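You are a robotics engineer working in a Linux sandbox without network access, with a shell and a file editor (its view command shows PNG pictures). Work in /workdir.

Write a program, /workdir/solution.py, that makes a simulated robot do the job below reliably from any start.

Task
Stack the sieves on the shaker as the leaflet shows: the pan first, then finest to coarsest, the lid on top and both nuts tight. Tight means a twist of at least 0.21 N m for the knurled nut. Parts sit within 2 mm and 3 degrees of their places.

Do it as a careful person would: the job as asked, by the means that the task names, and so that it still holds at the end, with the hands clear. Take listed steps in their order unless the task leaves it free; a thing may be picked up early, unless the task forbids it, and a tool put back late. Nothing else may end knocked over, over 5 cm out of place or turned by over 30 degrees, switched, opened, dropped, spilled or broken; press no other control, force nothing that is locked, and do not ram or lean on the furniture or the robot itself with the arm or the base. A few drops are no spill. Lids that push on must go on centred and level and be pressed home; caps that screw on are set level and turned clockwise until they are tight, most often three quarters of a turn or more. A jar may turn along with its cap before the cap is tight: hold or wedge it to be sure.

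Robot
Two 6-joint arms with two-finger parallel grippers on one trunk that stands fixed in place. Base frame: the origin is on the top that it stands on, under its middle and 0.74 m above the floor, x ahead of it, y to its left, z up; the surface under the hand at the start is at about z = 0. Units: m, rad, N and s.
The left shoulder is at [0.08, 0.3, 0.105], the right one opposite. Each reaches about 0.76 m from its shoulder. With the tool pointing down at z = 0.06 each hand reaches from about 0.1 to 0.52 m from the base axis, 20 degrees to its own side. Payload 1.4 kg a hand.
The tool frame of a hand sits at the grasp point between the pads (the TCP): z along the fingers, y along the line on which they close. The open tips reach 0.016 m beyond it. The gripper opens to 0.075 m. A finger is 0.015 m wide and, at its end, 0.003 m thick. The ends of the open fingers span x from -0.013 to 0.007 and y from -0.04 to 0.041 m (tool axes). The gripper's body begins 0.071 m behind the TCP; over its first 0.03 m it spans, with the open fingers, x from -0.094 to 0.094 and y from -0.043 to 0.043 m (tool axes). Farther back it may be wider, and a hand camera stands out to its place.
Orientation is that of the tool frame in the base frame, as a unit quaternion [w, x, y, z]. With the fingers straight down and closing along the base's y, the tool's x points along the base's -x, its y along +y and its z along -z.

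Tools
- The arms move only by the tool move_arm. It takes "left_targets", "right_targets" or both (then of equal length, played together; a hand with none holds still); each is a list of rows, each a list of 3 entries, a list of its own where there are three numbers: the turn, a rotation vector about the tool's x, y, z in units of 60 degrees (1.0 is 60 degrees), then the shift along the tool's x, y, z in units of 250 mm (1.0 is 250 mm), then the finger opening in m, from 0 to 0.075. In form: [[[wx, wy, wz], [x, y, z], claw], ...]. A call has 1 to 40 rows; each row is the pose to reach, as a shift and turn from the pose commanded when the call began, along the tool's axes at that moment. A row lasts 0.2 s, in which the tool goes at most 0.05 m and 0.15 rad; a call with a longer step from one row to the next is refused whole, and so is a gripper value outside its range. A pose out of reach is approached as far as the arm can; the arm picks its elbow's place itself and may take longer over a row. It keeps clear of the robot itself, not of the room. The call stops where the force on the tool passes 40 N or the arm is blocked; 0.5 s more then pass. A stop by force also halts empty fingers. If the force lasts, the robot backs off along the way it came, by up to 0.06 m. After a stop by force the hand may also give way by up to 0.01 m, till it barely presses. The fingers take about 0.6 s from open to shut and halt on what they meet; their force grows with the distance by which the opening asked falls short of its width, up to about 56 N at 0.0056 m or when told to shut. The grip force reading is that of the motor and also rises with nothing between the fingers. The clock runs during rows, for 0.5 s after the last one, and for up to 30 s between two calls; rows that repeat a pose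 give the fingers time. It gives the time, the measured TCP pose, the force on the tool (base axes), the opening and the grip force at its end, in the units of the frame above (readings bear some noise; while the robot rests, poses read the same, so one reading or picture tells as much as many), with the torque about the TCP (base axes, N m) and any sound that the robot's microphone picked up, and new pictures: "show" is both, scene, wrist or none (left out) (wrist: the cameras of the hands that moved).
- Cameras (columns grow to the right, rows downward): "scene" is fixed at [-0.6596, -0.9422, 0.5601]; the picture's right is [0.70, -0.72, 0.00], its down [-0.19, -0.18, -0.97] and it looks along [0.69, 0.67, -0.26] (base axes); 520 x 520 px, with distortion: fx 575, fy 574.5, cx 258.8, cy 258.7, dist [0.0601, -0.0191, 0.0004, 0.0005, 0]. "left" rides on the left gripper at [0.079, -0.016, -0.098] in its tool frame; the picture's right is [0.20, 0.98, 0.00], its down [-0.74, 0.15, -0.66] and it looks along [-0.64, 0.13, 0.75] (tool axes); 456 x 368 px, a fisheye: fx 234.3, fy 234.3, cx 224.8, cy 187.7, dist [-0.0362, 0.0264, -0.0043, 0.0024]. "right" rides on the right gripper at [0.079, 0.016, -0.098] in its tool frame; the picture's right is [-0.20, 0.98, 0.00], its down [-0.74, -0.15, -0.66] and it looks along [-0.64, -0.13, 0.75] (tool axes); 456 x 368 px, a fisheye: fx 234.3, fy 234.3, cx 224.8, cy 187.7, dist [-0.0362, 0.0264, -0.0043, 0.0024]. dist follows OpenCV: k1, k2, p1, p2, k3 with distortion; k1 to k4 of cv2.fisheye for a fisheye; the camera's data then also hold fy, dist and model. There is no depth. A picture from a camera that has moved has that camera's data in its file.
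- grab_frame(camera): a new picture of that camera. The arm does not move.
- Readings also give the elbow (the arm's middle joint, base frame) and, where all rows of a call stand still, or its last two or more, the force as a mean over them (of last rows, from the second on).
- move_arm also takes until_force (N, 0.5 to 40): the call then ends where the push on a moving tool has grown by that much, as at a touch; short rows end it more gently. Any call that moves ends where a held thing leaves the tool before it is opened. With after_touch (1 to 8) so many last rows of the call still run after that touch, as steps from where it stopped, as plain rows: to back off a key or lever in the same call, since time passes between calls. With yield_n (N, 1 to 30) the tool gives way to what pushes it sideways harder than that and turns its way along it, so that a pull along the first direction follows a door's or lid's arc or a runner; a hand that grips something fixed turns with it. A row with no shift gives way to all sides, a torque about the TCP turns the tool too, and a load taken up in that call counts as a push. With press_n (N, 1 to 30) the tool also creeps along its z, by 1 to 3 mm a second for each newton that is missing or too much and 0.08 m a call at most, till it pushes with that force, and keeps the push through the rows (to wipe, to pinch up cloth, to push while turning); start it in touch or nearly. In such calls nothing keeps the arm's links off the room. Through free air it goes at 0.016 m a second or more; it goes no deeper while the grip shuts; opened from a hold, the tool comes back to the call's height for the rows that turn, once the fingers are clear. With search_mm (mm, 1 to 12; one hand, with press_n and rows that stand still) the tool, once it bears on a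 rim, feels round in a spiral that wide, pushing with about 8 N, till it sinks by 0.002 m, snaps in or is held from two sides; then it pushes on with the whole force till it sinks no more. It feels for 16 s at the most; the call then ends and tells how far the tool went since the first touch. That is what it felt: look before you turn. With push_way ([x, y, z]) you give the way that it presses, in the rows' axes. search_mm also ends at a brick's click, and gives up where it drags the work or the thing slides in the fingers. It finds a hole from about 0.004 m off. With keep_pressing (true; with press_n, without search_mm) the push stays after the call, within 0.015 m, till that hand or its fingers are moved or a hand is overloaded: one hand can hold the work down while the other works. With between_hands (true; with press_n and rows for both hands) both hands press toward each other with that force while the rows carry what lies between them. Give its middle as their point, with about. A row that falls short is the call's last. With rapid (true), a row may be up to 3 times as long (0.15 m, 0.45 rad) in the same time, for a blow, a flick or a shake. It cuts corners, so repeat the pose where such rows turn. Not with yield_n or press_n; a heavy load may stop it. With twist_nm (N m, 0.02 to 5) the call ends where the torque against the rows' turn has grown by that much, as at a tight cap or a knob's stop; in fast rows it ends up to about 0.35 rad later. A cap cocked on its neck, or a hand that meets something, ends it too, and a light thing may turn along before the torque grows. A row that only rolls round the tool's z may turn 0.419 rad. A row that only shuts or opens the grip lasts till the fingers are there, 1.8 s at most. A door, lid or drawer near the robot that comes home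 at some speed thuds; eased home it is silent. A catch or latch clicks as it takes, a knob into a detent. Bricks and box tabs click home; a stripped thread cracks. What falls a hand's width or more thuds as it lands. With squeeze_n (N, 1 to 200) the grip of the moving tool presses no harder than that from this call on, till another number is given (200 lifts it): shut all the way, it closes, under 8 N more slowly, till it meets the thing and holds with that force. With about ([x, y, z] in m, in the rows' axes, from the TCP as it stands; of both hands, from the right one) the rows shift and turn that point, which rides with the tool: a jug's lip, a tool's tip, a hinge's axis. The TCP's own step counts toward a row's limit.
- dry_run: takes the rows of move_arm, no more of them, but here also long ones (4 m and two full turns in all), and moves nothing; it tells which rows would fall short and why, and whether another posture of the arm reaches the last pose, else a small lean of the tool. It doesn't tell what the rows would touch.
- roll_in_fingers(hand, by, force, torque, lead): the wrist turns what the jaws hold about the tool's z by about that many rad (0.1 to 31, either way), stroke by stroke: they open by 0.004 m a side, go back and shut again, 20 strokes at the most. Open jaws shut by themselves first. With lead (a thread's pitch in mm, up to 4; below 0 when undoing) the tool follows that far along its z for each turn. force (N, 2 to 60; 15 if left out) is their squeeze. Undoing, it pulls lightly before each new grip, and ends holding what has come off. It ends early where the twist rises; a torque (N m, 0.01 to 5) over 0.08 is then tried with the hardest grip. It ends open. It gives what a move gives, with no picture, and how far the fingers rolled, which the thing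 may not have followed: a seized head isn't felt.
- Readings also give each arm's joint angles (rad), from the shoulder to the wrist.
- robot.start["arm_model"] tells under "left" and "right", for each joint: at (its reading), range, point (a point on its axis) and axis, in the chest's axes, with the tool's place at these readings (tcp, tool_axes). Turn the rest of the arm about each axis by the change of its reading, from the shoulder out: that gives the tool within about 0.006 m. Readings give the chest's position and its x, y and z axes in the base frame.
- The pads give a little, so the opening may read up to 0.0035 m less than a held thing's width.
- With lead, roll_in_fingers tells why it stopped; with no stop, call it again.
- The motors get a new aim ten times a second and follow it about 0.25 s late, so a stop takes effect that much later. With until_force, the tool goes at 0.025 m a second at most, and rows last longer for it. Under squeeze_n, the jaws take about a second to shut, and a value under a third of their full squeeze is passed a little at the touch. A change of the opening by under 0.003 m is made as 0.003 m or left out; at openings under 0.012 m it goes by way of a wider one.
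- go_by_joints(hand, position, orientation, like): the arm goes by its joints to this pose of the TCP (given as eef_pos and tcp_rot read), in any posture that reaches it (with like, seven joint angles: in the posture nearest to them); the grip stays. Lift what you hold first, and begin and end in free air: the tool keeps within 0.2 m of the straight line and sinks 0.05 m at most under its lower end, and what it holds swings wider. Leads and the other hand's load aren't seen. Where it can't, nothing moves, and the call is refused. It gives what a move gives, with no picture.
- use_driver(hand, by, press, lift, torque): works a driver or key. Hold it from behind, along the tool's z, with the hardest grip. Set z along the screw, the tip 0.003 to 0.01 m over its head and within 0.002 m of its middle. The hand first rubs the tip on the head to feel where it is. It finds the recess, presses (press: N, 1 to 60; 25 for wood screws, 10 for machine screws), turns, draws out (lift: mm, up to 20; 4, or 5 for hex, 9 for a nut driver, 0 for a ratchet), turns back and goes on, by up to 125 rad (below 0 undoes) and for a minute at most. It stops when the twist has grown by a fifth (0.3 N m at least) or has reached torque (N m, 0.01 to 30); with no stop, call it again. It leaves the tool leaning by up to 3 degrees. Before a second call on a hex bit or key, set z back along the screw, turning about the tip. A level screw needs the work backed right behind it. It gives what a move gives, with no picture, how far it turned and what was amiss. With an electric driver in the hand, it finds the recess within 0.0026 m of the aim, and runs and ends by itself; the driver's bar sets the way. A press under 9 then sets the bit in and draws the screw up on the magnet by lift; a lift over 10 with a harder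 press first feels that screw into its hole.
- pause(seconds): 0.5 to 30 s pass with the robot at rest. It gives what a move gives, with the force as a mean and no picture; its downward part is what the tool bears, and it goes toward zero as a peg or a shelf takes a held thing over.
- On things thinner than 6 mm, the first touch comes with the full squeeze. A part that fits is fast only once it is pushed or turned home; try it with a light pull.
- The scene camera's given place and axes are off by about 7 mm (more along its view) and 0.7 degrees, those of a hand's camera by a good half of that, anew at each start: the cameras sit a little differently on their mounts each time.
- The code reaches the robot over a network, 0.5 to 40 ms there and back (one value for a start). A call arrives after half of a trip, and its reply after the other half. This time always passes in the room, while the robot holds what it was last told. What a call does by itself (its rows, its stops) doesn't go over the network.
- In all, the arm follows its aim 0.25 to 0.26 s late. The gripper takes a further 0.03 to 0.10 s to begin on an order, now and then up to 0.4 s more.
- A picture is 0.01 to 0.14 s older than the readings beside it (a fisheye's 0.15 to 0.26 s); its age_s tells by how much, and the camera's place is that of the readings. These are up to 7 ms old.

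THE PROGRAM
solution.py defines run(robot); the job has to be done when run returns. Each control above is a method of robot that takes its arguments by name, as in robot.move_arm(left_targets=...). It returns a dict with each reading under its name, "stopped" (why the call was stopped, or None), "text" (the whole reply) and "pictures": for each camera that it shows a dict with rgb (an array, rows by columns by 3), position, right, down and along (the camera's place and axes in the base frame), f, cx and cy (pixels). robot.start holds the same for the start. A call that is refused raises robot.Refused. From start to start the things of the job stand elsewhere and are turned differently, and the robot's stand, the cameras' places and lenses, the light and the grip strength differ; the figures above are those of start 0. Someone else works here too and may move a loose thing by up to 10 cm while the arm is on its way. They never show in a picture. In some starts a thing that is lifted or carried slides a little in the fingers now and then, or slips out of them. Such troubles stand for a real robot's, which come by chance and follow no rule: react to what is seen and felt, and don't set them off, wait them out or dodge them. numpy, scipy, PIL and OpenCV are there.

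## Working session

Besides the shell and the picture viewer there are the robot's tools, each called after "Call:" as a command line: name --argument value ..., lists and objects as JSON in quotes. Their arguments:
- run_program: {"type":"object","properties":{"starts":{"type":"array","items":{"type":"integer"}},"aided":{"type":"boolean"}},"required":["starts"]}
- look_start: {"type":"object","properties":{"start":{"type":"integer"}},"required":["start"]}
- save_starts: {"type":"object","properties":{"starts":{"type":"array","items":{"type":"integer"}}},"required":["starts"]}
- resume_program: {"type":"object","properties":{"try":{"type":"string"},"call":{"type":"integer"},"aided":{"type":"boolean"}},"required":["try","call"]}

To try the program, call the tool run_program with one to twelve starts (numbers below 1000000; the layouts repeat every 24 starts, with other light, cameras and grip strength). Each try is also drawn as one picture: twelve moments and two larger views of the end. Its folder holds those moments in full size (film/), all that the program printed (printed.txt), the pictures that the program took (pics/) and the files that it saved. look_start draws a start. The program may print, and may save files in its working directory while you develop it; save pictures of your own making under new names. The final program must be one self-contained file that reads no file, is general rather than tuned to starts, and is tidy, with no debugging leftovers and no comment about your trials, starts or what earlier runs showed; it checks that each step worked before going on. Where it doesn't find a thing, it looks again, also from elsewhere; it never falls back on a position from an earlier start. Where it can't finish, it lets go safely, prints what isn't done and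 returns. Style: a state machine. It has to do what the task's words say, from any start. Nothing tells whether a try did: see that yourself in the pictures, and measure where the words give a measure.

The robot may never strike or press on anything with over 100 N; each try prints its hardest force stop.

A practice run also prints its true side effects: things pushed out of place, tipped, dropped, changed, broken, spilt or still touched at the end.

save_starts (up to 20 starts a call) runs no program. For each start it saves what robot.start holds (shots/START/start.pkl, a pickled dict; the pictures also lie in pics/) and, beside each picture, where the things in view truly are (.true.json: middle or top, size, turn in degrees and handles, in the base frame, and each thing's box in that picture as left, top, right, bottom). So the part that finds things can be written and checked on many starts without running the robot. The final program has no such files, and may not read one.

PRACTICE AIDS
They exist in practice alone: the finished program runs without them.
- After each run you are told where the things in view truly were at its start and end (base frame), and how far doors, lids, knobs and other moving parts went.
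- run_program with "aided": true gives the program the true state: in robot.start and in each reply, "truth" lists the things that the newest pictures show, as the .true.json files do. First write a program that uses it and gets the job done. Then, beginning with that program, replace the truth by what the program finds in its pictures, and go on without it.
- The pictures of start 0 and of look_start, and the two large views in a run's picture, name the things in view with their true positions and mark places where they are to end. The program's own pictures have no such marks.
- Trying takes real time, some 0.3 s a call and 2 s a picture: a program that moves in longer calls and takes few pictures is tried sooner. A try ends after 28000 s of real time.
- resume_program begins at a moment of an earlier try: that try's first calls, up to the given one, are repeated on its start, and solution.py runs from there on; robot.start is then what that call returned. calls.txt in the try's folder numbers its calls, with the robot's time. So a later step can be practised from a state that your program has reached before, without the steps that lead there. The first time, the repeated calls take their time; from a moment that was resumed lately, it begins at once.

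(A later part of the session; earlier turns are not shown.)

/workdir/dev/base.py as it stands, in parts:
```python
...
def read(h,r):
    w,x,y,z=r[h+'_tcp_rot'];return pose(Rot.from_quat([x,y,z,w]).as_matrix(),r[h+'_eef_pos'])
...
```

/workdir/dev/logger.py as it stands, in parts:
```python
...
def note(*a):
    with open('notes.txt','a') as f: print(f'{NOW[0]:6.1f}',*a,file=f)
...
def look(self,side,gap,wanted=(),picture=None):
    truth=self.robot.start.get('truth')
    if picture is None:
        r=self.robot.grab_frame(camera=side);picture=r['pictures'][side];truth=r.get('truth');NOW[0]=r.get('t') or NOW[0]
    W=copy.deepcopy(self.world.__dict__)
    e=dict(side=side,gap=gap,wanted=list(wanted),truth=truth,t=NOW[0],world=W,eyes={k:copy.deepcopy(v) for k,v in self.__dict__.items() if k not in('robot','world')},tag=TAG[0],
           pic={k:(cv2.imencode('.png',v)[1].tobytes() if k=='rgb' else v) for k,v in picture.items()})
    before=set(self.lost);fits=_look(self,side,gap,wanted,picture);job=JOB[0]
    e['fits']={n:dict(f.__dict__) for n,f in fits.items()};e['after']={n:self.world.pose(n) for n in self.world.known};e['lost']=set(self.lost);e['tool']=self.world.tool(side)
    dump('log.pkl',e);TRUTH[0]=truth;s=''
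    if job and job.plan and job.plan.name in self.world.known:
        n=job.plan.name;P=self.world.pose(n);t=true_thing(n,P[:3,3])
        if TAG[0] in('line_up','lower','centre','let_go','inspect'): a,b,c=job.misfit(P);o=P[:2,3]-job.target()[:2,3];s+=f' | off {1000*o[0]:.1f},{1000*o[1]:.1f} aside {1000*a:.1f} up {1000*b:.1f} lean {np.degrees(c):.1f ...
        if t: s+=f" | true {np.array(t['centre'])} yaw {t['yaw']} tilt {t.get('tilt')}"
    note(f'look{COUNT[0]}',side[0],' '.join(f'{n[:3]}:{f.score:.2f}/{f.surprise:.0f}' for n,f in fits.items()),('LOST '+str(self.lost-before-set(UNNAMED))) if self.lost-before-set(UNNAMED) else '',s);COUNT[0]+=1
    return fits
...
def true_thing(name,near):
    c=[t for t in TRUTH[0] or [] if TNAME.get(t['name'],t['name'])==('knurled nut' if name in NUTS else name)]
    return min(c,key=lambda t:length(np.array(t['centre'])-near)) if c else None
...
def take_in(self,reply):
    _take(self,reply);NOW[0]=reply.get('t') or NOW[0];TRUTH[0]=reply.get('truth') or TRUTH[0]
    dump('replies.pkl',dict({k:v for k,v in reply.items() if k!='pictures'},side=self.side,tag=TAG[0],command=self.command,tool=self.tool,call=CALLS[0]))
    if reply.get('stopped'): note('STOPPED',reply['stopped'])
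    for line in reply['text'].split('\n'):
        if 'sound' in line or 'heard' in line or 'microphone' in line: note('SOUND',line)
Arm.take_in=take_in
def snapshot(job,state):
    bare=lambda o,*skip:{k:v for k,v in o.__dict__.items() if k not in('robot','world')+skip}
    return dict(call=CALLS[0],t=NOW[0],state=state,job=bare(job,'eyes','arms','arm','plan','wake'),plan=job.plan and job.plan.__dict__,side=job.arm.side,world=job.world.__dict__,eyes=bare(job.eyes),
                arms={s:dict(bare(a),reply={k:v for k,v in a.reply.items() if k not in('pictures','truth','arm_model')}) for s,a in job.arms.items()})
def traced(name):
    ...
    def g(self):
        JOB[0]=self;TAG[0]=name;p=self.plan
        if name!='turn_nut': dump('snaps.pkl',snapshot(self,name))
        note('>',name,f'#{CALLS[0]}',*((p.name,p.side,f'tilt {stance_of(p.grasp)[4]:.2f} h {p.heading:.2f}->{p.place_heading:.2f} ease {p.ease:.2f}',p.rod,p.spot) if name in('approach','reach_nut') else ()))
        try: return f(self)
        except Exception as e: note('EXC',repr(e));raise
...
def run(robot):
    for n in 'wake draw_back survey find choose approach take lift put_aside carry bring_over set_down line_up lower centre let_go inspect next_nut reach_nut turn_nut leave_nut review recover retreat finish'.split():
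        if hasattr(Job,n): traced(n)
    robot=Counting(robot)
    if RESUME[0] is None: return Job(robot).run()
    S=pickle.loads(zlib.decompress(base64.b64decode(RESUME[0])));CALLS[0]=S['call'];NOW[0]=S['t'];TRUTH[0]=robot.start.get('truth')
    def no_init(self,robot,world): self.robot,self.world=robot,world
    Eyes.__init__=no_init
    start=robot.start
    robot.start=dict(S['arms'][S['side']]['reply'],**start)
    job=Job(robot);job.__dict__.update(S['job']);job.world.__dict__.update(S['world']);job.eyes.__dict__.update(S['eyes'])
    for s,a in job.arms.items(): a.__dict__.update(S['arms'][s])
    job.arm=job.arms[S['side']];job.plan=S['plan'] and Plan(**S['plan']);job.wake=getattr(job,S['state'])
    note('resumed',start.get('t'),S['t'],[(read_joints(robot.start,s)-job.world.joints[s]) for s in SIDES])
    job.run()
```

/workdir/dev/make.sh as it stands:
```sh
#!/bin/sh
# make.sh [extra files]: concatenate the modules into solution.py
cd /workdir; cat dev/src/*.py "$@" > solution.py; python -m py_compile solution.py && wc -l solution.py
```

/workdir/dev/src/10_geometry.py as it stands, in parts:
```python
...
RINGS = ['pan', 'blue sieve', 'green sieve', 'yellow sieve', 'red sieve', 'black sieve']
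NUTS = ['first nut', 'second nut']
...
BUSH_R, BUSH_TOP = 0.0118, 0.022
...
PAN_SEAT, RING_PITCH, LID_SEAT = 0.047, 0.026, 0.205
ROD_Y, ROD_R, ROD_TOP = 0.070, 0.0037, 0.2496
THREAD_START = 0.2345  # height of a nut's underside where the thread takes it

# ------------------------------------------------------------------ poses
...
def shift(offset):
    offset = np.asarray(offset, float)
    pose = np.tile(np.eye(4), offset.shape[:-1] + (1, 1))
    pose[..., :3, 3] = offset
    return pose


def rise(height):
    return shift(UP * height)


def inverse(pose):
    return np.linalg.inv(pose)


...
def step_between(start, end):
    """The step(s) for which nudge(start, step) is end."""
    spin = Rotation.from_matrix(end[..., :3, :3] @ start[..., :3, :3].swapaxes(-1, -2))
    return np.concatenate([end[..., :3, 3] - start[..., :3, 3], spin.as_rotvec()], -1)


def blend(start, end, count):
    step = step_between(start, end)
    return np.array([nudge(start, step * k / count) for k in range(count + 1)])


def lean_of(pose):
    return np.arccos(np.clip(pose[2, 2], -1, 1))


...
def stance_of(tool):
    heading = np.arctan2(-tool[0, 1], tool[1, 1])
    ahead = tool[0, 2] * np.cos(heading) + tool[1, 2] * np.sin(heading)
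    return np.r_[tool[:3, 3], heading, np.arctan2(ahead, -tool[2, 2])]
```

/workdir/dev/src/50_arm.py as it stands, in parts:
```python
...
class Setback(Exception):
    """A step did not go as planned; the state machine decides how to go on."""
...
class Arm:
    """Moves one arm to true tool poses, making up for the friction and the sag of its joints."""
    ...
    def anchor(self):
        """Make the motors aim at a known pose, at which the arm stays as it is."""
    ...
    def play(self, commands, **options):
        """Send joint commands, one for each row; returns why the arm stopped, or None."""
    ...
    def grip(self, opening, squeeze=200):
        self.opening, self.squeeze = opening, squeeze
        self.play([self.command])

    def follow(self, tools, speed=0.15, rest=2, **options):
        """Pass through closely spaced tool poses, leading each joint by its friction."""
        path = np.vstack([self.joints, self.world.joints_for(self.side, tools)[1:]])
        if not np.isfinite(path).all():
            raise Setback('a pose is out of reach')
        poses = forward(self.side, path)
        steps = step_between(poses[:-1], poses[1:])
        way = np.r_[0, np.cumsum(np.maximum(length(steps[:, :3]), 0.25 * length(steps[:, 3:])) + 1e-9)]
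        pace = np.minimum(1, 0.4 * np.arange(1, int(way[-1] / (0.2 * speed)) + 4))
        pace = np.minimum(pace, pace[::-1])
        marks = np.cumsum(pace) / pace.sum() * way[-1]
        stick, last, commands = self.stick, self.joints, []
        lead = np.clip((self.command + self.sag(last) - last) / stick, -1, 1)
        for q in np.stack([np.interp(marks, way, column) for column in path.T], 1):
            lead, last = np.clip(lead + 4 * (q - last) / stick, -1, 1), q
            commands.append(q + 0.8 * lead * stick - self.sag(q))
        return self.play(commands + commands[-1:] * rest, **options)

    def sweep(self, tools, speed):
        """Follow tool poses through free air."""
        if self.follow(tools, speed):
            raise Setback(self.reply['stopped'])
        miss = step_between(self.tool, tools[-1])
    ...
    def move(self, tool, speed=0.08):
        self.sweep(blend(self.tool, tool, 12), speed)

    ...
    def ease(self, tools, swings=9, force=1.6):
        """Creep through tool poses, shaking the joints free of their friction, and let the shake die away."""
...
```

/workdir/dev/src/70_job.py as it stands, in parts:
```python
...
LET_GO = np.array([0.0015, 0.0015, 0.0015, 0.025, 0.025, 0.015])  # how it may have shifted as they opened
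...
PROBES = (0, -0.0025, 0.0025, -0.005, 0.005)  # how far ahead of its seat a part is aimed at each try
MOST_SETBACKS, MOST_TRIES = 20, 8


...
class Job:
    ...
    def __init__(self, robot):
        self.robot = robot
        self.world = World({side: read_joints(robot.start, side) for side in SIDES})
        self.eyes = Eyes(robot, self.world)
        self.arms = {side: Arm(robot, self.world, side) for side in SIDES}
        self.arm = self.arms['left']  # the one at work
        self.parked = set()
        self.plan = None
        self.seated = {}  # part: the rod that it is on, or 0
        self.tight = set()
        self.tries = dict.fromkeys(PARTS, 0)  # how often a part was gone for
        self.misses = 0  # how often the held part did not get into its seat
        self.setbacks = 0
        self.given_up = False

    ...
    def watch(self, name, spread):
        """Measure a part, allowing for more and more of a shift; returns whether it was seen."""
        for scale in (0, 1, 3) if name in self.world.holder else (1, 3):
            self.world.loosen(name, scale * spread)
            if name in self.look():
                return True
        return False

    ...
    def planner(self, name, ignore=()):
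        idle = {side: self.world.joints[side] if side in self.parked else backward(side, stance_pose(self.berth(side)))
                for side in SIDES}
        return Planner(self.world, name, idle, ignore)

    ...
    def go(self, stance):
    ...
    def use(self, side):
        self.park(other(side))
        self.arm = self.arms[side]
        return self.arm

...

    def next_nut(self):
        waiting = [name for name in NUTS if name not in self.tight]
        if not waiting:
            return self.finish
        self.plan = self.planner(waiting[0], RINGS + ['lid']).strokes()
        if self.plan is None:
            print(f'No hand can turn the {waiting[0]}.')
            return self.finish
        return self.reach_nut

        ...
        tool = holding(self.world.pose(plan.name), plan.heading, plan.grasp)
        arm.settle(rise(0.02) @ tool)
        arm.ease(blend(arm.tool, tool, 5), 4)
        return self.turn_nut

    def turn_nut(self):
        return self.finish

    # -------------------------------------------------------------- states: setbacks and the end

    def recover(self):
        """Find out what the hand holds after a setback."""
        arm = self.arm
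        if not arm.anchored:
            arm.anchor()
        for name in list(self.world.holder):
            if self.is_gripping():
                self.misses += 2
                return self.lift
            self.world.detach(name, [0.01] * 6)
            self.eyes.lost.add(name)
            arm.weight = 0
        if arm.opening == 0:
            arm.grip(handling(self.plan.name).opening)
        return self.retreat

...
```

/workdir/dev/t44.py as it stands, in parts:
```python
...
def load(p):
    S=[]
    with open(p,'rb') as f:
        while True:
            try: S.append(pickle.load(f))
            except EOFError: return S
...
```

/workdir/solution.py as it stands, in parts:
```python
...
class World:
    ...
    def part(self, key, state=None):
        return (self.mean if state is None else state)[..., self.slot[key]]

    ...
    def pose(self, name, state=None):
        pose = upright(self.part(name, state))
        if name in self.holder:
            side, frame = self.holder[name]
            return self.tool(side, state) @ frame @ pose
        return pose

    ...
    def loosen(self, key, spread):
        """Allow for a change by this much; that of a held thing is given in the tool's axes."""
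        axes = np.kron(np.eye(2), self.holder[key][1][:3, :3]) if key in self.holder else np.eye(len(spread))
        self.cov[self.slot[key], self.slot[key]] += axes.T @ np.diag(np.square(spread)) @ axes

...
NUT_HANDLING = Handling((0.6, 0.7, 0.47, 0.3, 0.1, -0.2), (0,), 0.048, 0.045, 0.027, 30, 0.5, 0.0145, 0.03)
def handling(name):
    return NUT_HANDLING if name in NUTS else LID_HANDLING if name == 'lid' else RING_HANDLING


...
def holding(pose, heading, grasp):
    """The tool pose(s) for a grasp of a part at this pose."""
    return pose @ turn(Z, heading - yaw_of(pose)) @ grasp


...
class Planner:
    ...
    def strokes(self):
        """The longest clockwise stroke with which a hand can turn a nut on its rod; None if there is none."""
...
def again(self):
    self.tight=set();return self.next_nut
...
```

```bash
cd /workdir; python - <<'E'
import pickle,glob
for d in sorted(glob.glob('/workdir/runs/0*/replies.pkl')):
    f=open(d,'rb');m={'left':0,'right':0}
    while True:
        try: r=pickle.load(f)
        except EOFError: break
        for s in m: m[s]=max(m[s],r.get(s+'_grasp_force',0))
    print(d,m)
E
python - <<'E'
p='/workdir/dev/src/70_job.py';s=open(p).read()
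a=s.index("    def next_nut(self):");b=s.index("    # -------------------------------------------------------------- states: setbacks and the end")
s=s[:a]+'''    def thread_left(self, name):
        """How far a nut is above the lid."""
        return (inverse(self.world.pose('lid')) @ self.world.pose(name))[2, 3] - BUSH_TOP

    def stroke(self, opening, **options):
        """Turn the nut clockwise, and swing the open fingers back; returns the angle and the twist that it met."""
        plan, arm = self.plan, self.arm
        axis = shift(self.world.pose(plan.name)[:3, 3])
        self.strokes[plan.name] += 1
        start = stance_of(arm.tool)[3]
        stop = arm.swing(holding(axis, np.linspace(start, plan.place_heading, 15), plan.grasp), opening, **options)
        if stop and 'torque' not in stop:
            raise Setback(stop)
        if abs(arm.gap - NUT_HANDLING.width) > 0.004:
            raise Setback(f'the fingers missed the {plan.name}')
        end, twist = stance_of(arm.tool)[3], MOST_TWIST if stop else arm.reply[arm.side + '_ft_torque'][Z]
        if arm.swing(holding(axis, np.linspace(end, plan.heading, 15), plan.grasp), NUT_HANDLING.release):
            raise Setback(arm.reply['stopped'])
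        if not arm.anchored:
            arm.anchor()
        return start - end, twist

    def next_nut(self):
        """Both nuts are run down before either is tightened, since one alone would lever the lid up."""
        waiting = [name for name in NUTS if name not in self.down] or [name for name in NUTS if name not in self.tight]
        if not waiting:
            return self.review
        self.plan = self.planner(waiting[0], RINGS + ['lid']).strokes()
        if self.plan is None or self.strokes[waiting[0]] > MOST_STROKES:
            print(f'The {waiting[0]} cannot be turned home.')
            return self.finish
        return self.reach_nut

    def reach_nut(self):
        plan, arm = self.plan, self.use(self.plan.side)
        arm.opening = NUT_HANDLING.release
        self.go(stance_of(rise(0.025) @ holding(self.world.pose(plan.name), plan.heading, plan.grasp)))
        self.watch(plan.name, ON_THREAD)
        arm.ease(blend(arm.tool, holding(self.world.pose(plan.name), plan.heading, plan.grasp), 5), 4)
        return self.tighten if plan.name in self.down else self.run_down

    def run_down(self):
        """Spin the nut with a light grip for up to a turn, and look how far it has come."""
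        name, turned = self.plan.name, 0
        while turned < 2 * np.pi and self.thread_left(name) > NEARLY_DOWN:
            angle, _ = self.stroke(LIGHT_GRIP)
            self.world.part(name)[Z] -= THREAD_PITCH * angle / (2 * np.pi)
            turned += angle
        self.watch(name, ON_THREAD)
        if self.thread_left(name) > 2 * NEARLY_DOWN:
            return self.run_down if self.strokes[name] <= MOST_STROKES else self.leave_nut
        self.down.add(name)
        return self.tighten if self.down == set(NUTS) else self.leave_nut

    def tighten(self):
        """Turn with the hardest grip until the nut has withstood the twist twice; if it gave, the other one is tried again."""
        name, withstood = self.plan.name, 0
        while withstood < 2 and self.strokes[name] <= MOST_STROKES:
            if self.stroke(0, twist_nm=MOST_TWIST)[1] > TIGHT_TWIST:
                withstood += 1
            else:
                withstood = 0
                self.tight.clear()
        if withstood == 2:
            self.tight.add(name)
        return self.leave_nut

    def leave_nut(self):
        self.arm.move(rise(0.04) @ self.arm.tool)
        self.watch(self.plan.name, ON_THREAD)
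        return self.next_nut

    def review(self):
        """Look whether the lid is level and both nuts bear on it."""
        for name in NUTS:
            self.world.loosen(name, ON_THREAD)
        if self.watch('lid', LET_GO):
            off = inverse(self.world.pose('shaker')) @ self.world.pose('lid')
            if abs(off[2, 3] - LID_SEAT) > 0.002 or lean_of(off) > np.radians(3):
                del self.seated['lid']
            self.tight = {name for name in self.tight if self.thread_left(name) < 0.002}
        return self.finish

'''+s[b:]
s=s.replace('''MOST_SETBACKS, MOST_TRIES = 20, 8
''','''ON_THREAD = np.array([0.0002, 0.0002, 0.0006, 0, 0, 0])  # how far a nut may be from where its turns should have brought it
NEARLY_DOWN = 0.0005  # gap over the lid to which a nut is run down
LIGHT_GRIP = 0.0255  # an opening a little narrower than a nut
TIGHT_TWIST, MOST_TWIST = 0.32, 0.55  # N m; the first is what counts as tight, with a margin for the friction of the joints
MOST_SETBACKS, MOST_TRIES, MOST_STROKES = 20, 8, 120
''')
s=s.replace('''        self.tight = set()
''','''        self.down, self.tight = set(), set()  # the nuts that are run down to the lid, and those that are tight
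        self.strokes = dict.fromkeys(NUTS, 0)
''')
s=s.replace('''        if arm.opening == 0:
            arm.grip(handling(self.plan.name).opening)
''','''        if self.plan and arm.opening < handling(self.plan.name).width:
            arm.grip(handling(self.plan.name).opening)
''')
open(p,'w').write(s)
p='/workdir/dev/src/50_arm.py';s=open(p).read()
s=s.replace('''    def follow(self, tools, speed=0.15, rest=2, **options):
        """Pass through closely spaced tool poses, leading each joint by its friction."""
''','''    def lead(self, tools, speed):
        """Commands that pass through closely spaced tool poses, leading each joint by its friction."""
''')
s=s.replace('''        return self.play(commands + commands[-1:] * rest, **options)

    def sweep(self, tools, speed):
        """Follow tool poses through free air."""
        if self.follow(tools, speed):
''','''        return commands

    def swing(self, tools, opening, **options):
        """Set the fingers, then follow tool poses briskly; returns why the arm stopped, or None."""
        self.opening, self.squeeze = opening, 200
        return self.play([self.command] + self.lead(tools, 0.165), **options)

    def sweep(self, tools, speed):
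        """Follow tool poses through free air, and come to rest."""
        commands = self.lead(tools, speed)
        if self.play(commands + commands[-1:] * 2):
''')
open(p,'w').write(s)
p='/workdir/dev/src/10_geometry.py';s=open(p).read()
s=s.replace('''THREAD_START = 0.2345  # height of a nut's underside where the thread takes it
''','''THREAD_START, THREAD_PITCH = 0.2345, 0.00125  # the first is the height of a nut's underside where the thread takes it
''')
open(p,'w').write(s)
p='/workdir/dev/logger.py';s=open(p).read()
s=s.replace("reach_nut turn_nut leave_nut","reach_nut run_down tighten leave_nut").replace("if name!='turn_nut': dump","dump")
s=s.replace("def snapshot(","""_swing=Arm.swing
def swing(arm,tools,opening,**k):
    h0=stance_of(arm.tool)[3];e0=step_between(tools[0],arm.tool)[:3]*1000;st=_swing(arm,tools,opening,**k);job=JOB[0];r=arm.reply;n=job.plan.name
    if opening<.03:
        h=stance_of(arm.tool)[3];t=true_thing(n,job.world.pose(n)[:3,3]);lid=true_thing('lid',np.zeros(3))
        note(' stroke',job.strokes[n],f'gap {arm.gap} gf',r[arm.side+'_grasp_force'],f'turned {np.degrees(h0-h):.0f} left {1000*job.thread_left(n):.1f}',e0.round(1),(step_between(tools[-1],arm.tool)[:3]*1000).round(1),r[arm.side+'_ft_torque'],'STOP' if st else '',t and (t['centre'][2],t['yaw']),lid and (lid['centre'],lid['tilt']))
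    return st
Arm.swing=swing
def snapshot(""")
s=s.replace("        if t: s+=f\" | true","        if n in NUTS and n in job.seated: s+=f' left {[round(1000*job.thread_left(m),1) for m in NUTS if m in job.seated]} lid lean {np.degrees(lean_of(self.world.pose(\"lid\"))):.1f} z {self.world.pose(\"lid\")[2,3]:.4f}'\n        if t: s+=f\" | true")
open(p,'w').write(s)
E
grep -n "\.follow(" dev/src/*.py; ./dev/make.sh dev/logger.py; python -m pyflakes solution.py 2>/dev/null | head
```

```text
/workdir/runs/019_start0/replies.pkl {'left': 56.5, 'right': 56.9}
/workdir/runs/019_start1/replies.pkl {'left': 0.3, 'right': 58.6}
/workdir/runs/019_start15/replies.pkl {'left': 57.7, 'right': 0.2}
/workdir/runs/019_start16/replies.pkl {'left': 0.3, 'right': 56.8}
/workdir/runs/021_start0/replies.pkl {'left': 56.4, 'right': 56.4}
/workdir/runs/021_start1/replies.pkl {'left': 58.7, 'right': 58.6}
/workdir/runs/021_start12/replies.pkl {'left': 51.8, 'right': 51.4}
/workdir/runs/021_start15/replies.pkl {'left': 57.9, 'right': 0.2}
/workdir/runs/021_start16/replies.pkl {'left': 56.5, 'right': 56.7}
/workdir/runs/021_start21/replies.pkl {'left': 58.6, 'right': 58.7}
/workdir/runs/023_start0/replies.pkl {'left': 56.7, 'right': 56.6}
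dev/src/45_eyes.py:95:            self.follow(view, side, name, fits)
2080 solution.py
```

Call:
run_program --starts '[15,4]' --aided true

```text
start 15: the program ran to its end; ended at 1211 s after 496 calls; force stops 0; side effects: none; picture: runs/024_start15/film.png
truly, at the start (base frame, m): sieve pan middle [0.237, -0.051, 0.017], turned 95.0 degrees; blue sieve middle [0.131, 0.462, 0.017], turned 83.0 degrees; green sieve middle [0.294, 0.113, 0.017], turned 5.0 degrees; yellow sieve middle [0.411, 0.534, 0.017], turned 11.0 degrees; red sieve middle [0.176, 0.621, 0.017], turned -120.0 degrees; black sieve middle [0.529, 0.354, 0.017], turned 180.0 degrees; clamp lid middle [0.459, 0.08, 0.019], turned -101.0 degrees; knurled nut middle [0.21, 0.203, 0.008], turned -179.0 degrees
truly, at the end (base frame, m): sieve pan middle [0.368, 0.31, 0.064], turned 139.0 degrees; blue sieve middle [0.368, 0.31, 0.09], turned 132.0 degrees; green sieve middle [0.368, 0.31, 0.116], turned 38.0 degrees; yellow sieve middle [0.369, 0.31, 0.142], turned 34.0 degrees; red sieve middle [0.368, 0.31, 0.168], turned -122.0 degrees; black sieve middle [0.368, 0.31, 0.194], turned -169.0 degrees; clamp lid middle [0.367, 0.31, 0.224], turned -90.0 degrees; knurled nut middle [0.368, 0.24, 0.234], turned -57.0 degrees; knurled nut middle [0.368, 0.38, 0.234], turned 57.0 degrees
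The pan is in its place.
The blue sieve is in its place.
The green sieve is in its place.
The yellow sieve is in its place.
The red sieve is in its place.
Setback in carry: stopped in row 14 (left hand): the held thing left the tool; the commanded pose is now the measured one.
The black sieve is in its place.
The lid is in its place.
The first nut is in its place.
The second nut is in its place.
The sieves are stacked, and the lid is clamped.

start 4: the program ran to its end; ended at 1229 s after 497 calls; force stops 0; side effects: none; picture: runs/024_start4/film.png
truly, at the start (base frame, m): sieve pan middle [0.168, -0.097, 0.017], turned 109.0 degrees; blue sieve middle [0.309, 0.394, 0.017], turned -56.0 degrees; green sieve middle [0.149, 0.13, 0.017], turned 102.0 degrees; yellow sieve middle [0.478, 0.401, 0.017], turned 99.0 degrees; red sieve middle [0.191, 0.568, 0.017], turned -112.0 degrees; black sieve middle [0.538, 0.22, 0.017], turned -121.0 degrees; clamp lid middle [0.422, -0.118, 0.019], turned 180.0 degrees; knurled nut middle [0.156, 0.253, 0.008], turned 82.0 degrees; knurled nut middle [0.298, 0.499, 0.008], turned 179.0 degrees; leaflet middle [0.667, 0.54, 0.133], turned -90.0 degrees
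truly, at the end (base frame, m): sieve pan middle [0.369, 0.21, 0.064], turned -119.0 degrees; blue sieve middle [0.368, 0.21, 0.09], turned -74.0 degrees; green sieve middle [0.368, 0.21, 0.116], turned -104.0 degrees; black sieve middle [0.368, 0.21, 0.194], turned -87.0 degrees; clamp lid middle [0.368, 0.21, 0.224], turned -91.0 degrees; knurled nut middle [0.368, 0.28, 0.235], turned 133.0 degrees
The pan is in its place.
The blue sieve is in its place.
The green sieve is in its place.
The yellow sieve is in its place.
The red sieve is in its place.
The black sieve is in its place.
The lid is in its place.
The first nut is in its place.
The second nut is in its place.
The sieves are stacked, and the lid is clamped.
```

```bash
cd /workdir; for s in 15 4; do echo == $s; awk '/next_nut/{f=1} f' runs/024_start$s/notes.txt | grep -v "stroke [0-9] \|stroke [12][0-9] " | cut -c1-230; done
```

```text
== 15
 702.8 > next_nut #315
 702.8 > reach_nut #315 first nut left tilt 0.70 h 0.87->-0.35 ease 0.50 0 None
 706.5 look101 l lid:0.72/1 fir:0.73/0   left [np.float64(8.2), np.float64(8.1)] lid lean 0.0 z 0.2044 | true [0.368 0.38  0.242] yaw 161.0 tilt 0
 711.4 > run_down #318
 752.9 look102 l lid:0.66/5 fir:0.59/0   left [np.float64(6.8), np.float64(8.2)] lid lean 0.0 z 0.2044 | true [0.368 0.38  0.24 ] yaw 108.0 tilt 0
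 752.9 > run_down #331
 793.3 look103 l lid:0.62/2 fir:0.61/3   left [np.float64(5.4), np.float64(8.2)] lid lean 0.0 z 0.2044 | true [0.368 0.38  0.239] yaw 56.0 tilt 0
 793.3 > run_down #344
 834.0 look104 l lid:0.62/3 fir:0.65/1   left [np.float64(3.9), np.float64(8.3)] lid lean 0.0 z 0.2043 | true [0.368 0.38  0.238] yaw 2.0 tilt 0
 834.0 > run_down #357
 875.9 look105 l lid:0.62/1 fir:0.59/3   left [np.float64(2.4), np.float64(8.3)] lid lean 0.0 z 0.2043 | true [0.368 0.38  0.236] yaw -49.0 tilt 0
 875.9 > run_down #370
 913.5  stroke 30 gap 0.0273 gf 15.6 turned 68 left 1.2 [ 1.2 -0.1  1.2] [ 1.3 -0.3  0.9] [-0.06, 0.04, 0.05]  (0.235, -102.0) ([0.368, 0.31, 0.224], 0)
 917.3 look106 l lid:0.67/4 fir:0.60/1   left [np.float64(1.2), np.float64(8.3)] lid lean 0.0 z 0.2043 | true [0.368 0.38  0.235] yaw -103.0 tilt 0
 917.3 > run_down #383
 921.0  stroke 31 gap 0.0273 gf 16.9 turned 67 left 1.2 [ 1.4 -1.8  0.3] [ 0.8  0.2 -0.5] [-0.16, 0.05, 0.08]  (0.235, -171.0) ([0.368, 0.31, 0.224], 0)
 927.7  stroke 32 gap 0.0269 gf 9.5 turned 68 left 0.9 [ 3.  -1.3  0.8] [1.4 0.3 0.2] [-0.09, 0.03, 0.12]  (0.234, 119.0) ([0.368, 0.31, 0.225], 1)
 934.4  stroke 33 gap 0.0269 gf 10.9 turned 67 left 0.7 [ 2.2 -1.7  1. ] [0.7 0.1 1. ] [-0.06, 0.05, 0.1]  (0.234, 57.0) ([0.368, 0.31, 0.226], 2)
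 937.7 look107 l lid:0.56/16 fir:0.61/2   left [np.float64(-0.3), np.float64(8.3)] lid lean 0.0 z 0.2043 | true [0.368 0.38  0.234] yaw 57.0 tilt 0
 937.7 > leave_nut #390
 940.0 look108 l lid:0.64/7 fir:0.63/10   left [np.float64(-0.1), np.float64(8.2)] lid lean 0.1 z 0.2043 | true [0.368 0.38  0.234] yaw 57.0 tilt 0
 940.0 > next_nut #392
 940.0 > reach_nut #392 second nut left tilt 0.70 h 0.35->-0.70 ease 0.66 0 None
 943.0 look109 l lid:0.60/16 sec:0.76/14 yel:0.80/15 gre:0.75/3 red:0.81/8 fir:0.50/3 blu:0.78/1 bla:0.74/8 sha:0.82/3   left [np.float64(-0.4), np.float64(7.0)] lid lean 0.2 z 0.2045 | true [0.368 0.24  0.242] yaw -57.0 tilt 0
 948.2 > run_down #395
 990.8 look110 l yel:0.86/1 sec:0.62/5 gre:0.80/1 blu:0.85/0 fir:0.54/2 red:0.83/1 bla:0.89/4 sha:0.79/5   left [np.float64(-0.3), np.float64(6.5)] lid lean 0.2 z 0.2045 | true [0.368 0.24  0.24 ] yaw -111.0 tilt 0
 990.8 > run_down #410
1034.6 look111 l yel:0.86/4 gre:0.81/1 blu:0.84/0 sec:0.60/3 red:0.83/2 bla:0.88/5 sha:0.75/14   left [np.float64(-0.2), np.float64(5.5)] lid lean 0.2 z 0.2045 | true [0.368 0.24  0.239] yaw -169.0 tilt 0
1034.6 > run_down #425
1077.1 look112 l lid:0.51/16 yel:0.82/5 gre:0.79/1 sec:0.60/4 blu:0.85/0 red:0.82/4 bla:0.82/4 sha:0.75/10   left [np.float64(-0.3), np.float64(3.2)] lid lean 0.2 z 0.2047 | true [0.368 0.24  0.238] yaw 135.0 tilt 0
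1077.1 > run_down #440
1119.2 look113 l lid:0.62/13 yel:0.86/1 gre:0.81/0 sec:0.60/0 blu:0.85/0 red:0.85/0 fir:0.51/1 bla:0.92/2 sha:0.80/7   left [np.float64(-0.3), np.float64(1.6)] lid lean 0.2 z 0.2047 | true [0.368 0.24  0.236] yaw 87.0 tilt 0
1119.2 > run_down #455
1128.6  stroke 30 gap 0.0269 gf 9.8 turned 57 left 1.4 [ 1.6 -3.3  0.5] [ 0.6  0.5 -0.1] [-0.03, 0.01, 0.1]  (0.236, -24.0) ([0.367, 0.311, 0.224], 1)
1134.7  stroke 31 gap 0.0269 gf 12.5 turned 56 left 1.2 [ 1.8 -2.9 -0.5] [ 0.6  0.5 -1. ] [-0.1, 0.04, 0.09]  (0.236, -82.0) ([0.367, 0.311, 0.224], 1)
1141.1  stroke 32 gap 0.0269 gf 11.5 turned 58 left 1.0 [ 0.8 -1.  -0.6] [0.6 0.5 0. ] [-0.1, 0.05, 0.1]  (0.235, -141.0) ([0.367, 0.311, 0.224], 1)
1147.2  stroke 33 gap 0.0269 gf 12.2 turned 57 left 0.8 [ 1.7 -3.2 -0.2] [ 0.1  0.4 -0. ] [-0.09, 0.11, 0.11]  (0.235, 161.0) ([0.367, 0.311, 0.224], 0)
1153.2  stroke 34 gap 0.0269 gf 15.9 turned 57 left 0.6 [ 2.7 -2.7 -0.3] [0.9 0.4 0.1] [-0.07, 0.1, 0.2]  (0.235, 103.0) ([0.367, 0.31, 0.224], 0)
1156.1 look114 l lid:0.68/10 yel:0.86/1 gre:0.81/0 blu:0.85/0 sec:0.62/1 red:0.85/0 fir:0.57/0 bla:0.90/1 sha:0.79/8   left [np.float64(-0.3), np.float64(0.7)] lid lean 0.2 z 0.2047 | true [0.368 0.24  0.235] yaw 102.0 tilt 0
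1156.1 > tighten #468
1160.1  stroke 35 gap 0.0265 gf 56.8 turned 55 left 0.7 [ 2.9 -5.4  0.4] [ 0.5  0.8 -0.6] [-0.06, -0.05, 0.25]  (0.235, 44.0) ([0.367, 0.31, 0.224], 0)
1167.5  stroke 36 gap 0.0265 gf 57.2 turned 56 left 0.7 [ 1.  -2.6 -0.9] [ 0.   0.9 -0.9] [0.12, 0.04, 0.37]  (0.235, -14.0) ([0.367, 0.31, 0.224], 0)
1175.0  stroke 37 gap 0.0265 gf 55.0 turned 56 left 0.7 [ 2.4 -4.4  0.6] [ 2.4 -0.6 -0.4] [0.03, -0.04, 0.18]  (0.234, -57.0) ([0.367, 0.31, 0.224], 0)
1179.6 STOPPED stopped in row 5 (left hand): the torque grew by the amount asked; the commanded pose is now the measured one
1179.6  stroke 38 gap 0.0265 gf 56.8 turned 5 left 0.7 [ 1.4 -2.8 -0.8] [ 0.1 -4.6 -1. ] [0.0, -0.03, -0.29] STOP (0.234, -57.0) ([0.367, 0.31, 0.224], 0)
1183.6 STOPPED stopped in row 5 (left hand): the torque grew by the amount asked; the commanded pose is now the measured one
1183.6  stroke 39 gap 0.0265 gf 57.0 turned 9 left 0.7 [-1.7  1.1 -0. ] [-0.8 -4.7 -0.3] [0.05, -0.03, -0.21] STOP (0.234, -57.0) ([0.367, 0.31, 0.224], 0)
1186.1 > leave_nut #480
1188.0 look115 l lid:0.76/2 yel:0.85/1 gre:0.79/0 sec:0.75/4 red:0.86/2 fir:0.59/1 blu:0.74/0 bla:0.85/0 sha:0.85/1   left [np.float64(-0.3), np.float64(0.6)] lid lean 0.2 z 0.2046 | true [0.368 0.24  0.234] yaw -57.0 tilt 0
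1188.0 > next_nut #482
1188.0 > reach_nut #482 first nut left tilt 0.70 h 0.87->-0.35 ease 0.63 0 None
1191.2 look116 l lid:0.68/3 fir:0.73/4   left [np.float64(0.5), np.float64(0.7)] lid lean 0.2 z 0.2046 | true [0.368 0.38  0.234] yaw 57.0 tilt 0
1196.0 > tighten #485
1197.8 STOPPED stopped in row 5 (left hand): the torque grew by the amount asked; the commanded pose is now the measured one
1197.8  stroke 34 gap 0.0265 gf 56.0 turned 12 left 0.5 [ 0.6 -0.1 -1.3] [ 1.  -7.  -1.4] [-0.01, -0.02, -0.21] STOP (0.234, 57.0) ([0.367, 0.31, 0.224], 0)
1202.2 STOPPED stopped in row 5 (left hand): the torque grew by the amount asked; the commanded pose is now the measured one
1202.2  stroke 35 gap 0.0261 gf 57.2 turned 13 left 0.5 [0.3 1.2 0.4] [ 4.4 -4.7  0.5] [0.01, -0.08, -0.41] STOP (0.234, 57.0) ([0.367, 0.31, 0.224], 0)
1204.7 > leave_nut #491
1206.6 look117 l lid:0.70/4 fir:0.71/0   left [np.float64(0.5), np.float64(0.7)] lid lean 0.2 z 0.2046 | true [0.368 0.38  0.234] yaw 57.0 tilt 0
1206.6 > next_nut #493
1206.6 > review #493
1206.6 look118 l lid:0.75/0 fir:0.75/0   left [np.float64(0.4), np.float64(1.1)] lid lean 0.5 z 0.2045 | true [0.368 0.38  0.234] yaw 57.0 tilt 0
1206.6 > finish #494
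1210.8 look119 l blu:0.89/0 gre:0.85/0 sha:0.92/1 yel:0.85/0 red:0.85/1   left [np.float64(0.4), np.float64(1.1)] lid lean 0.5 z 0.2045 | true [0.368 0.38  0.234] yaw 57.0 tilt 0
== 4
 713.9 > next_nut #307
 713.9 > reach_nut #307 first nut left tilt 0.70 h 0.09->-0.96 ease 0.67 0 None
 716.9 look101 l lid:0.76/1 fir:0.71/0 sec:0.61/0 red:0.88/0 yel:0.85/1 gre:0.60/1 bla:0.89/0 sha:0.78/1   left [np.float64(8.1), np.float64(8.2)] lid lean 0.1 z 0.2045 | true [0.368 0.14  0.242] yaw 52.0 tilt 0
 721.9 > run_down #310
 765.0 look102 l lid:0.67/19 fir:0.66/0 red:0.88/2 yel:0.87/0 gre:0.79/0 bla:0.84/4 blu:0.67/1 sha:0.69/2   left [np.float64(6.9), np.float64(8.2)] lid lean 0.1 z 0.2045 | true [0.368 0.14  0.24 ] yaw -5.0 tilt 0
 765.0 > run_down #325
 807.2 look103 l lid:0.70/13 fir:0.64/0 red:0.89/1 yel:0.87/0 gre:0.79/1 bla:0.89/1 blu:0.70/1 sha:0.71/3   left [np.float64(5.4), np.float64(8.2)] lid lean 0.2 z 0.2045 | true [0.368 0.14  0.239] yaw -59.0 tilt 0
 807.2 > run_down #340
 849.4 look104 l lid:0.71/9 fir:0.66/0 red:0.89/1 yel:0.87/0 gre:0.79/0 bla:0.87/2 blu:0.72/1 sha:0.76/3   left [np.float64(3.9), np.float64(8.2)] lid lean 0.2 z 0.2045 | true [0.368 0.14  0.238] yaw -107.0 tilt 0
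 849.4 > run_down #355
 892.9 look105 l lid:0.72/5 fir:0.67/0 red:0.89/0 yel:0.87/0 gre:0.79/1 bla:0.89/1 blu:0.74/0 sha:0.77/1   left [np.float64(2.4), np.float64(8.2)] lid lean 0.2 z 0.2045 | true [0.368 0.14  0.236] yaw -158.0 tilt 0
 892.9 > run_down #370
 902.6  stroke 30 gap 0.0268 gf 12.0 turned 57 left 2.2 [ 0.9 -1.  -0.2] [ 1.5  0.1 -1.4] [-0.04, 0.09, 0.07]  (0.236, 83.0) ([0.367, 0.21, 0.224], 0)
 909.3  stroke 31 gap 0.0268 gf 12.3 turned 58 left 2.0 [ 0.9 -0.4 -0.2] [1.3 0.9 0.1] [-0.06, 0.11, 0.06]  (0.236, 23.0) ([0.367, 0.21, 0.224], 0)
 915.4  stroke 32 gap 0.0268 gf 12.2 turned 57 left 1.8 [ 1.  -1.6  0.3] [1.5 0.3 0.8] [-0.03, 0.07, 0.07]  (0.235, -37.0) ([0.367, 0.21, 0.224], 0)
 921.5  stroke 33 gap 0.0268 gf 12.2 turned 57 left 1.6 [ 1.2 -2.2 -0.5] [ 1.3  0.8 -0.5] [-0.07, 0.11, 0.06]  (0.235, -96.0) ([0.367, 0.21, 0.224], 0)
 927.6  stroke 34 gap 0.0268 gf 11.1 turned 57 left 1.4 [ 1.5 -1.7  0.1] [ 1.6  0.5 -0.4] [-0.05, 0.15, 0.08]  (0.235, -156.0) ([0.367, 0.21, 0.224], 0)
 933.7  stroke 35 gap 0.0268 gf 11.6 turned 57 left 1.2 [ 1.7 -0.6  0.5] [1.7 0.  0.3] [-0.01, 0.08, 0.03]  (0.235, 144.0) ([0.367, 0.21, 0.224], 0)
 936.6 look106 l lid:0.68/8 fir:0.61/1 red:0.89/1 yel:0.88/0 gre:0.80/0 bla:0.91/1 blu:0.74/1 sha:0.76/3   left [np.float64(1.1), np.float64(8.2)] lid lean 0.2 z 0.2045 | true [0.368 0.14  0.235] yaw 143.0 tilt 0
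 936.6 > run_down #385
 940.3  stroke 36 gap 0.0268 gf 12.0 turned 56 left 1.1 [ 1.8 -2.6  0.4] [ 1.5  0.8 -0.3] [-0.08, 0.09, 0.04]  (0.235, 84.0) ([0.367, 0.21, 0.224], 0)
 946.4  stroke 37 gap 0.0268 gf 11.9 turned 57 left 0.9 [ 0.5 -1.4 -0.5] [1.5 0.4 0.1] [-0.03, 0.14, 0.15]  (0.234, 24.0) ([0.367, 0.21, 0.224], 1)
 952.6  stroke 38 gap 0.027 gf 12.3 turned 57 left 0.7 [ 0.2 -0.1  0.3] [ 1.2  0.7 -0.4] [-0.1, 0.12, 0.13]  (0.234, -35.0) ([0.367, 0.21, 0.225], 2)
 958.7  stroke 39 gap 0.0273 gf 18.1 turned 56 left 0.5 [ 2.  -1.4  0.8] [ 2.  -0.3  0.1] [-0.03, 0.0, 0.23]  (0.234, -86.0) ([0.368, 0.209, 0.226], 2)
 961.7 look107 l fir:0.59/1 red:0.84/4 yel:0.88/1 gre:0.80/0 bla:0.92/1 blu:0.75/0 sha:0.73/5   left [np.float64(0.5), np.float64(8.2)] lid lean 0.2 z 0.2045 | true [0.368 0.14  0.234] yaw -86.0 tilt 0
 961.7 > leave_nut #394
 964.3 look108 l lid:0.56/23 fir:0.79/13 red:0.86/6 yel:0.80/5 bla:0.90/0   left [np.float64(-0.4), np.float64(8.1)] lid lean 0.1 z 0.2046 | true [0.368 0.14  0.234] yaw -86.0 tilt 0
 964.3 > next_nut #396
 964.3 > reach_nut #396 second nut left tilt 0.70 h 0.44->-0.61 ease 0.63 0 None
 967.6 look109 l sec:0.76/1   left [np.float64(-0.4), np.float64(8.1)] lid lean 0.1 z 0.2046 | true [0.368 0.28  0.242] yaw 105.0 tilt 0
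 972.7 > run_down #399
1014.0 look110 l sec:0.57/1 sha:0.84/2   left [np.float64(-0.4), np.float64(6.7)] lid lean 0.1 z 0.2046 | true [0.368 0.28  0.24 ] yaw 49.0 tilt 0
1014.0 > run_down #414
1056.3 look111 l sec:0.57/1   left [np.float64(-0.4), np.float64(5.4)] lid lean 0.1 z 0.2046 | true [0.368 0.28  0.239] yaw 0.0 tilt 0
1056.3 > run_down #429
1099.0 look112 l lid:0.55/9   left [np.float64(-0.4), np.float64(3.9)] lid lean 0.1 z 0.2046 | true [0.368 0.28  0.238] yaw -43.0 tilt 0
1099.0 look113 l sec:0.53/2 sha:0.74/6   left [np.float64(-0.4), np.float64(2.3)] lid lean 0.1 z 0.2046 | true [0.368 0.28  0.238] yaw -43.0 tilt 0
1099.0 > run_down #445
1141.7 look114 l lid:0.67/16   left [np.float64(-0.4), np.float64(0.9)] lid lean 0.1 z 0.2046 | true [0.368 0.28  0.236] yaw -76.0 tilt 0
1141.7 look115 l sec:0.51/2 sha:0.67/23   left [np.float64(-0.3), np.float64(1.2)] lid lean 0.1 z 0.2046 | true [0.368 0.28  0.236] yaw -76.0 tilt 0
1141.7 > run_down #461
1151.6  stroke 30 gap 0.0273 gf 12.5 turned 57 left 1.0 [ 2.9 -0.5 -0.4] [ 2.2  0.3 -0.7] [-0.03, 0.02, 0.09]  (0.236, 167.0) ([0.368, 0.209, 0.224], 1)
1157.6  stroke 31 gap 0.0273 gf 12.1 turned 57 left 0.8 [1.2 0.1 0.5] [1.4 1.  0.1] [-0.06, 0.09, 0.12]  (0.236, 109.0) ([0.368, 0.209, 0.224], 1)
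1163.6  stroke 32 gap 0.0273 gf 11.8 turned 58 left 0.6 [1.8 0.6 0.4] [ 1.7  0.4 -0.2] [-0.07, 0.13, 0.1]  (0.235, 50.0) ([0.368, 0.209, 0.224], 1)
1166.8 look116 l lid:0.77/6 sha:0.79/20   left [np.float64(-0.3), np.float64(0.4)] lid lean 0.1 z 0.2046 | true [0.368 0.28  0.235] yaw 49.0 tilt 0
1166.8 look117 l lid:0.63/17 sec:0.54/2 sha:0.85/2   left [np.float64(-0.3), np.float64(0.7)] lid lean 0.1 z 0.2046 | true [0.368 0.28  0.235] yaw 49.0 tilt 0
1166.8 > tighten #471
1170.5  stroke 33 gap 0.0268 gf 58.5 turned 58 left 0.7 [0.6 0.4 0.4] [1.3 0.6 0.4] [-0.01, 0.13, 0.14]  (0.235, -9.0) ([0.368, 0.209, 0.224], 1)
1176.4  stroke 34 gap 0.0268 gf 57.7 turned 57 left 0.7 [ 1.9 -1.8 -0.7] [ 1.4  0.1 -0.7] [0.07, 0.0, 0.2]  (0.235, -68.0) ([0.368, 0.209, 0.224], 0)
1183.9  stroke 35 gap 0.0268 gf 58.1 turned 58 left 0.7 [ 1.2 -0.7 -1. ] [ 0.8  0.4 -0.8] [0.17, 0.02, 0.32]  (0.235, -127.0) ([0.368, 0.209, 0.224], 0)
1190.6  stroke 36 gap 0.0268 gf 57.7 turned 56 left 0.7 [ 2.5 -0.5 -0.9] [ 1.8  0.4 -0.9] [0.08, 0.03, 0.42]  (0.235, 178.0) ([0.368, 0.21, 0.224], 0)
1197.3  stroke 37 gap 0.0263 gf 58.0 turned 55 left 0.7 [ 2.  -1.7 -0.7] [ 2.9 -0.8 -1. ] [0.06, 0.11, 0.55]  (0.235, 133.0) ([0.368, 0.21, 0.224], 0)
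1200.2 > leave_nut #481
1202.2 look118 l lid:0.64/5 sec:0.61/6   left [np.float64(-0.3), np.float64(0.5)] lid lean 0.1 z 0.2046 | true [0.368 0.28  0.235] yaw 133.0 tilt 0
1202.2 > next_nut #483
1202.2 > reach_nut #483 first nut left tilt 0.70 h 0.17->-1.05 ease 0.62 0 None
1205.5 look119 l lid:0.77/6 fir:0.72/2 red:0.88/1 sec:0.65/0 yel:0.87/2 gre:0.75/2 bla:0.86/1 blu:0.64/0 sha:0.70/4   left [np.float64(0.5), np.float64(0.3)] lid lean 0.1 z 0.2045 | true [0.368 0.14  0.234] yaw -85.0 tilt 0
1210.6 > tighten #486
1213.7 STOPPED stopped in row 7 (left hand): the torque grew by the amount asked; the commanded pose is now the measured one
1213.7  stroke 40 gap 0.0265 gf 57.5 turned 23 left 0.5 [ 1.9 -0.8 -1.2] [ 1.5 -5.7 -2.1] [0.06, -0.03, -0.19] STOP (0.234, -85.0) ([0.368, 0.21, 0.224], 0)
1218.1 STOPPED stopped in row 5 (left hand): the torque grew by the amount asked; the commanded pose is now the measured one
1218.1  stroke 41 gap 0.0268 gf 57.4 turned 6 left 0.5 [-0.8  2.1  0. ] [-0.8 -6.5  1. ] [0.03, -0.06, -0.36] STOP (0.234, -86.0) ([0.368, 0.21, 0.224], 0)
1220.4 > leave_nut #492
1222.3 look120 l lid:0.75/3 fir:0.80/0 yel:0.84/2 red:0.88/1 sec:0.65/0 gre:0.65/1 bla:0.86/1   left [np.float64(0.5), np.float64(0.4)] lid lean 0.1 z 0.2045 | true [0.368 0.14  0.234] yaw -85.0 tilt 0
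1222.3 > next_nut #494
1222.3 > review #494
1222.3 look121 l lid:0.79/1 fir:0.80/2 yel:0.82/2 red:0.85/2 sec:0.68/0 gre:0.63/1 bla:0.82/0   left [np.float64(0.8), np.float64(0.7)] lid lean 0.2 z 0.2043 | true [0.368 0.14  0.234] yaw -85.0 tilt 0
1222.3 > finish #495
1228.9 look122 l    left [np.float64(0.8), np.float64(0.7)] lid lean 0.2 z 0.2043 | true [0.368 0.14  0.234] yaw -85.0 tilt 0
```

View /workdir/runs/024_start4/film.png

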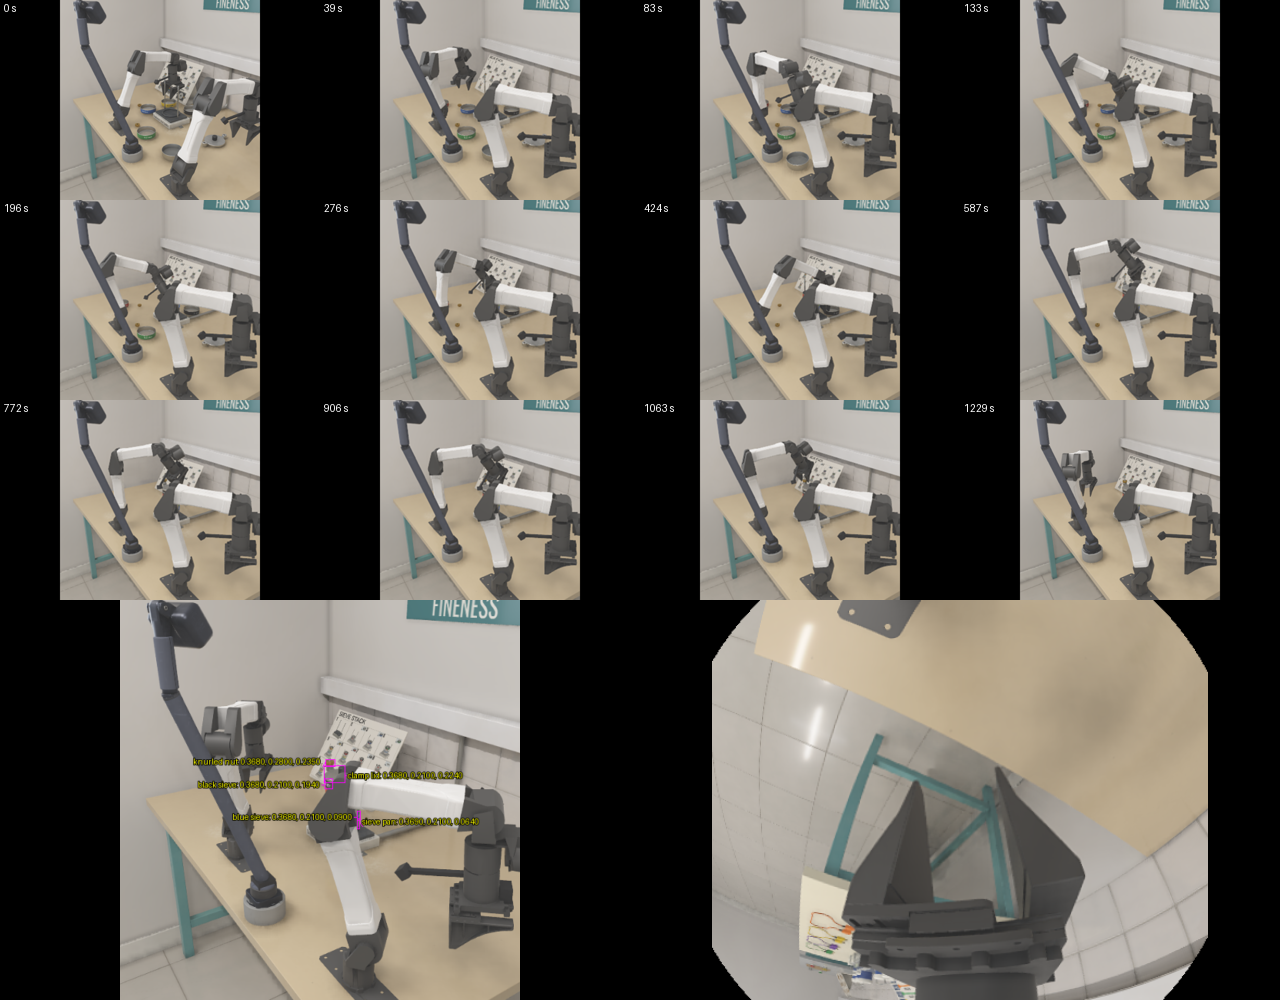

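```bash
cd /workdir; python - <<'E'
p='/workdir/dev/src/70_job.py';s=open(p).read()
s=s.replace('''        return (inverse(self.world.pose('lid')) @ self.world.pose(name))[2, 3] - BUSH_TOP''','''        return (inverse(self.world.pose('shaker')) @ self.world.pose(name))[2, 3] - LID_SEAT - BUSH_TOP''')
s=s.replace("NEARLY_DOWN = 0.0005 ","NEARLY_DOWN = 0.0012 ").replace("> 2 * NEARLY_DOWN:","> NEARLY_DOWN + 0.0003:")
s=s.replace("TIGHT_TWIST, MOST_TWIST = 0.32, 0.55","TIGHT_TWIST, MOST_TWIST = 0.34, 0.42")
open(p,'w').write(s)
p='/workdir/dev/logger.py';s=open(p).read()
s=s.replace("[round(1000*job.thread_left(m),1) for","[float(round(1000*job.thread_left(m),1)) for")
s=s.replace("    if reply.get('stopped'): note('STOPPED',reply['stopped'])","    if reply.get('stopped'): note('STOPPED',reply['stopped'],stance_of(self.tool))")
open(p,'w').write(s)
E
./dev/make.sh dev/logger.py; df -h /workdir | tail -1; du -sh runs
```

```text
2080 solution.py
/dev/vda        252G  3.1G   79G   4% /
1.5G	runs
```

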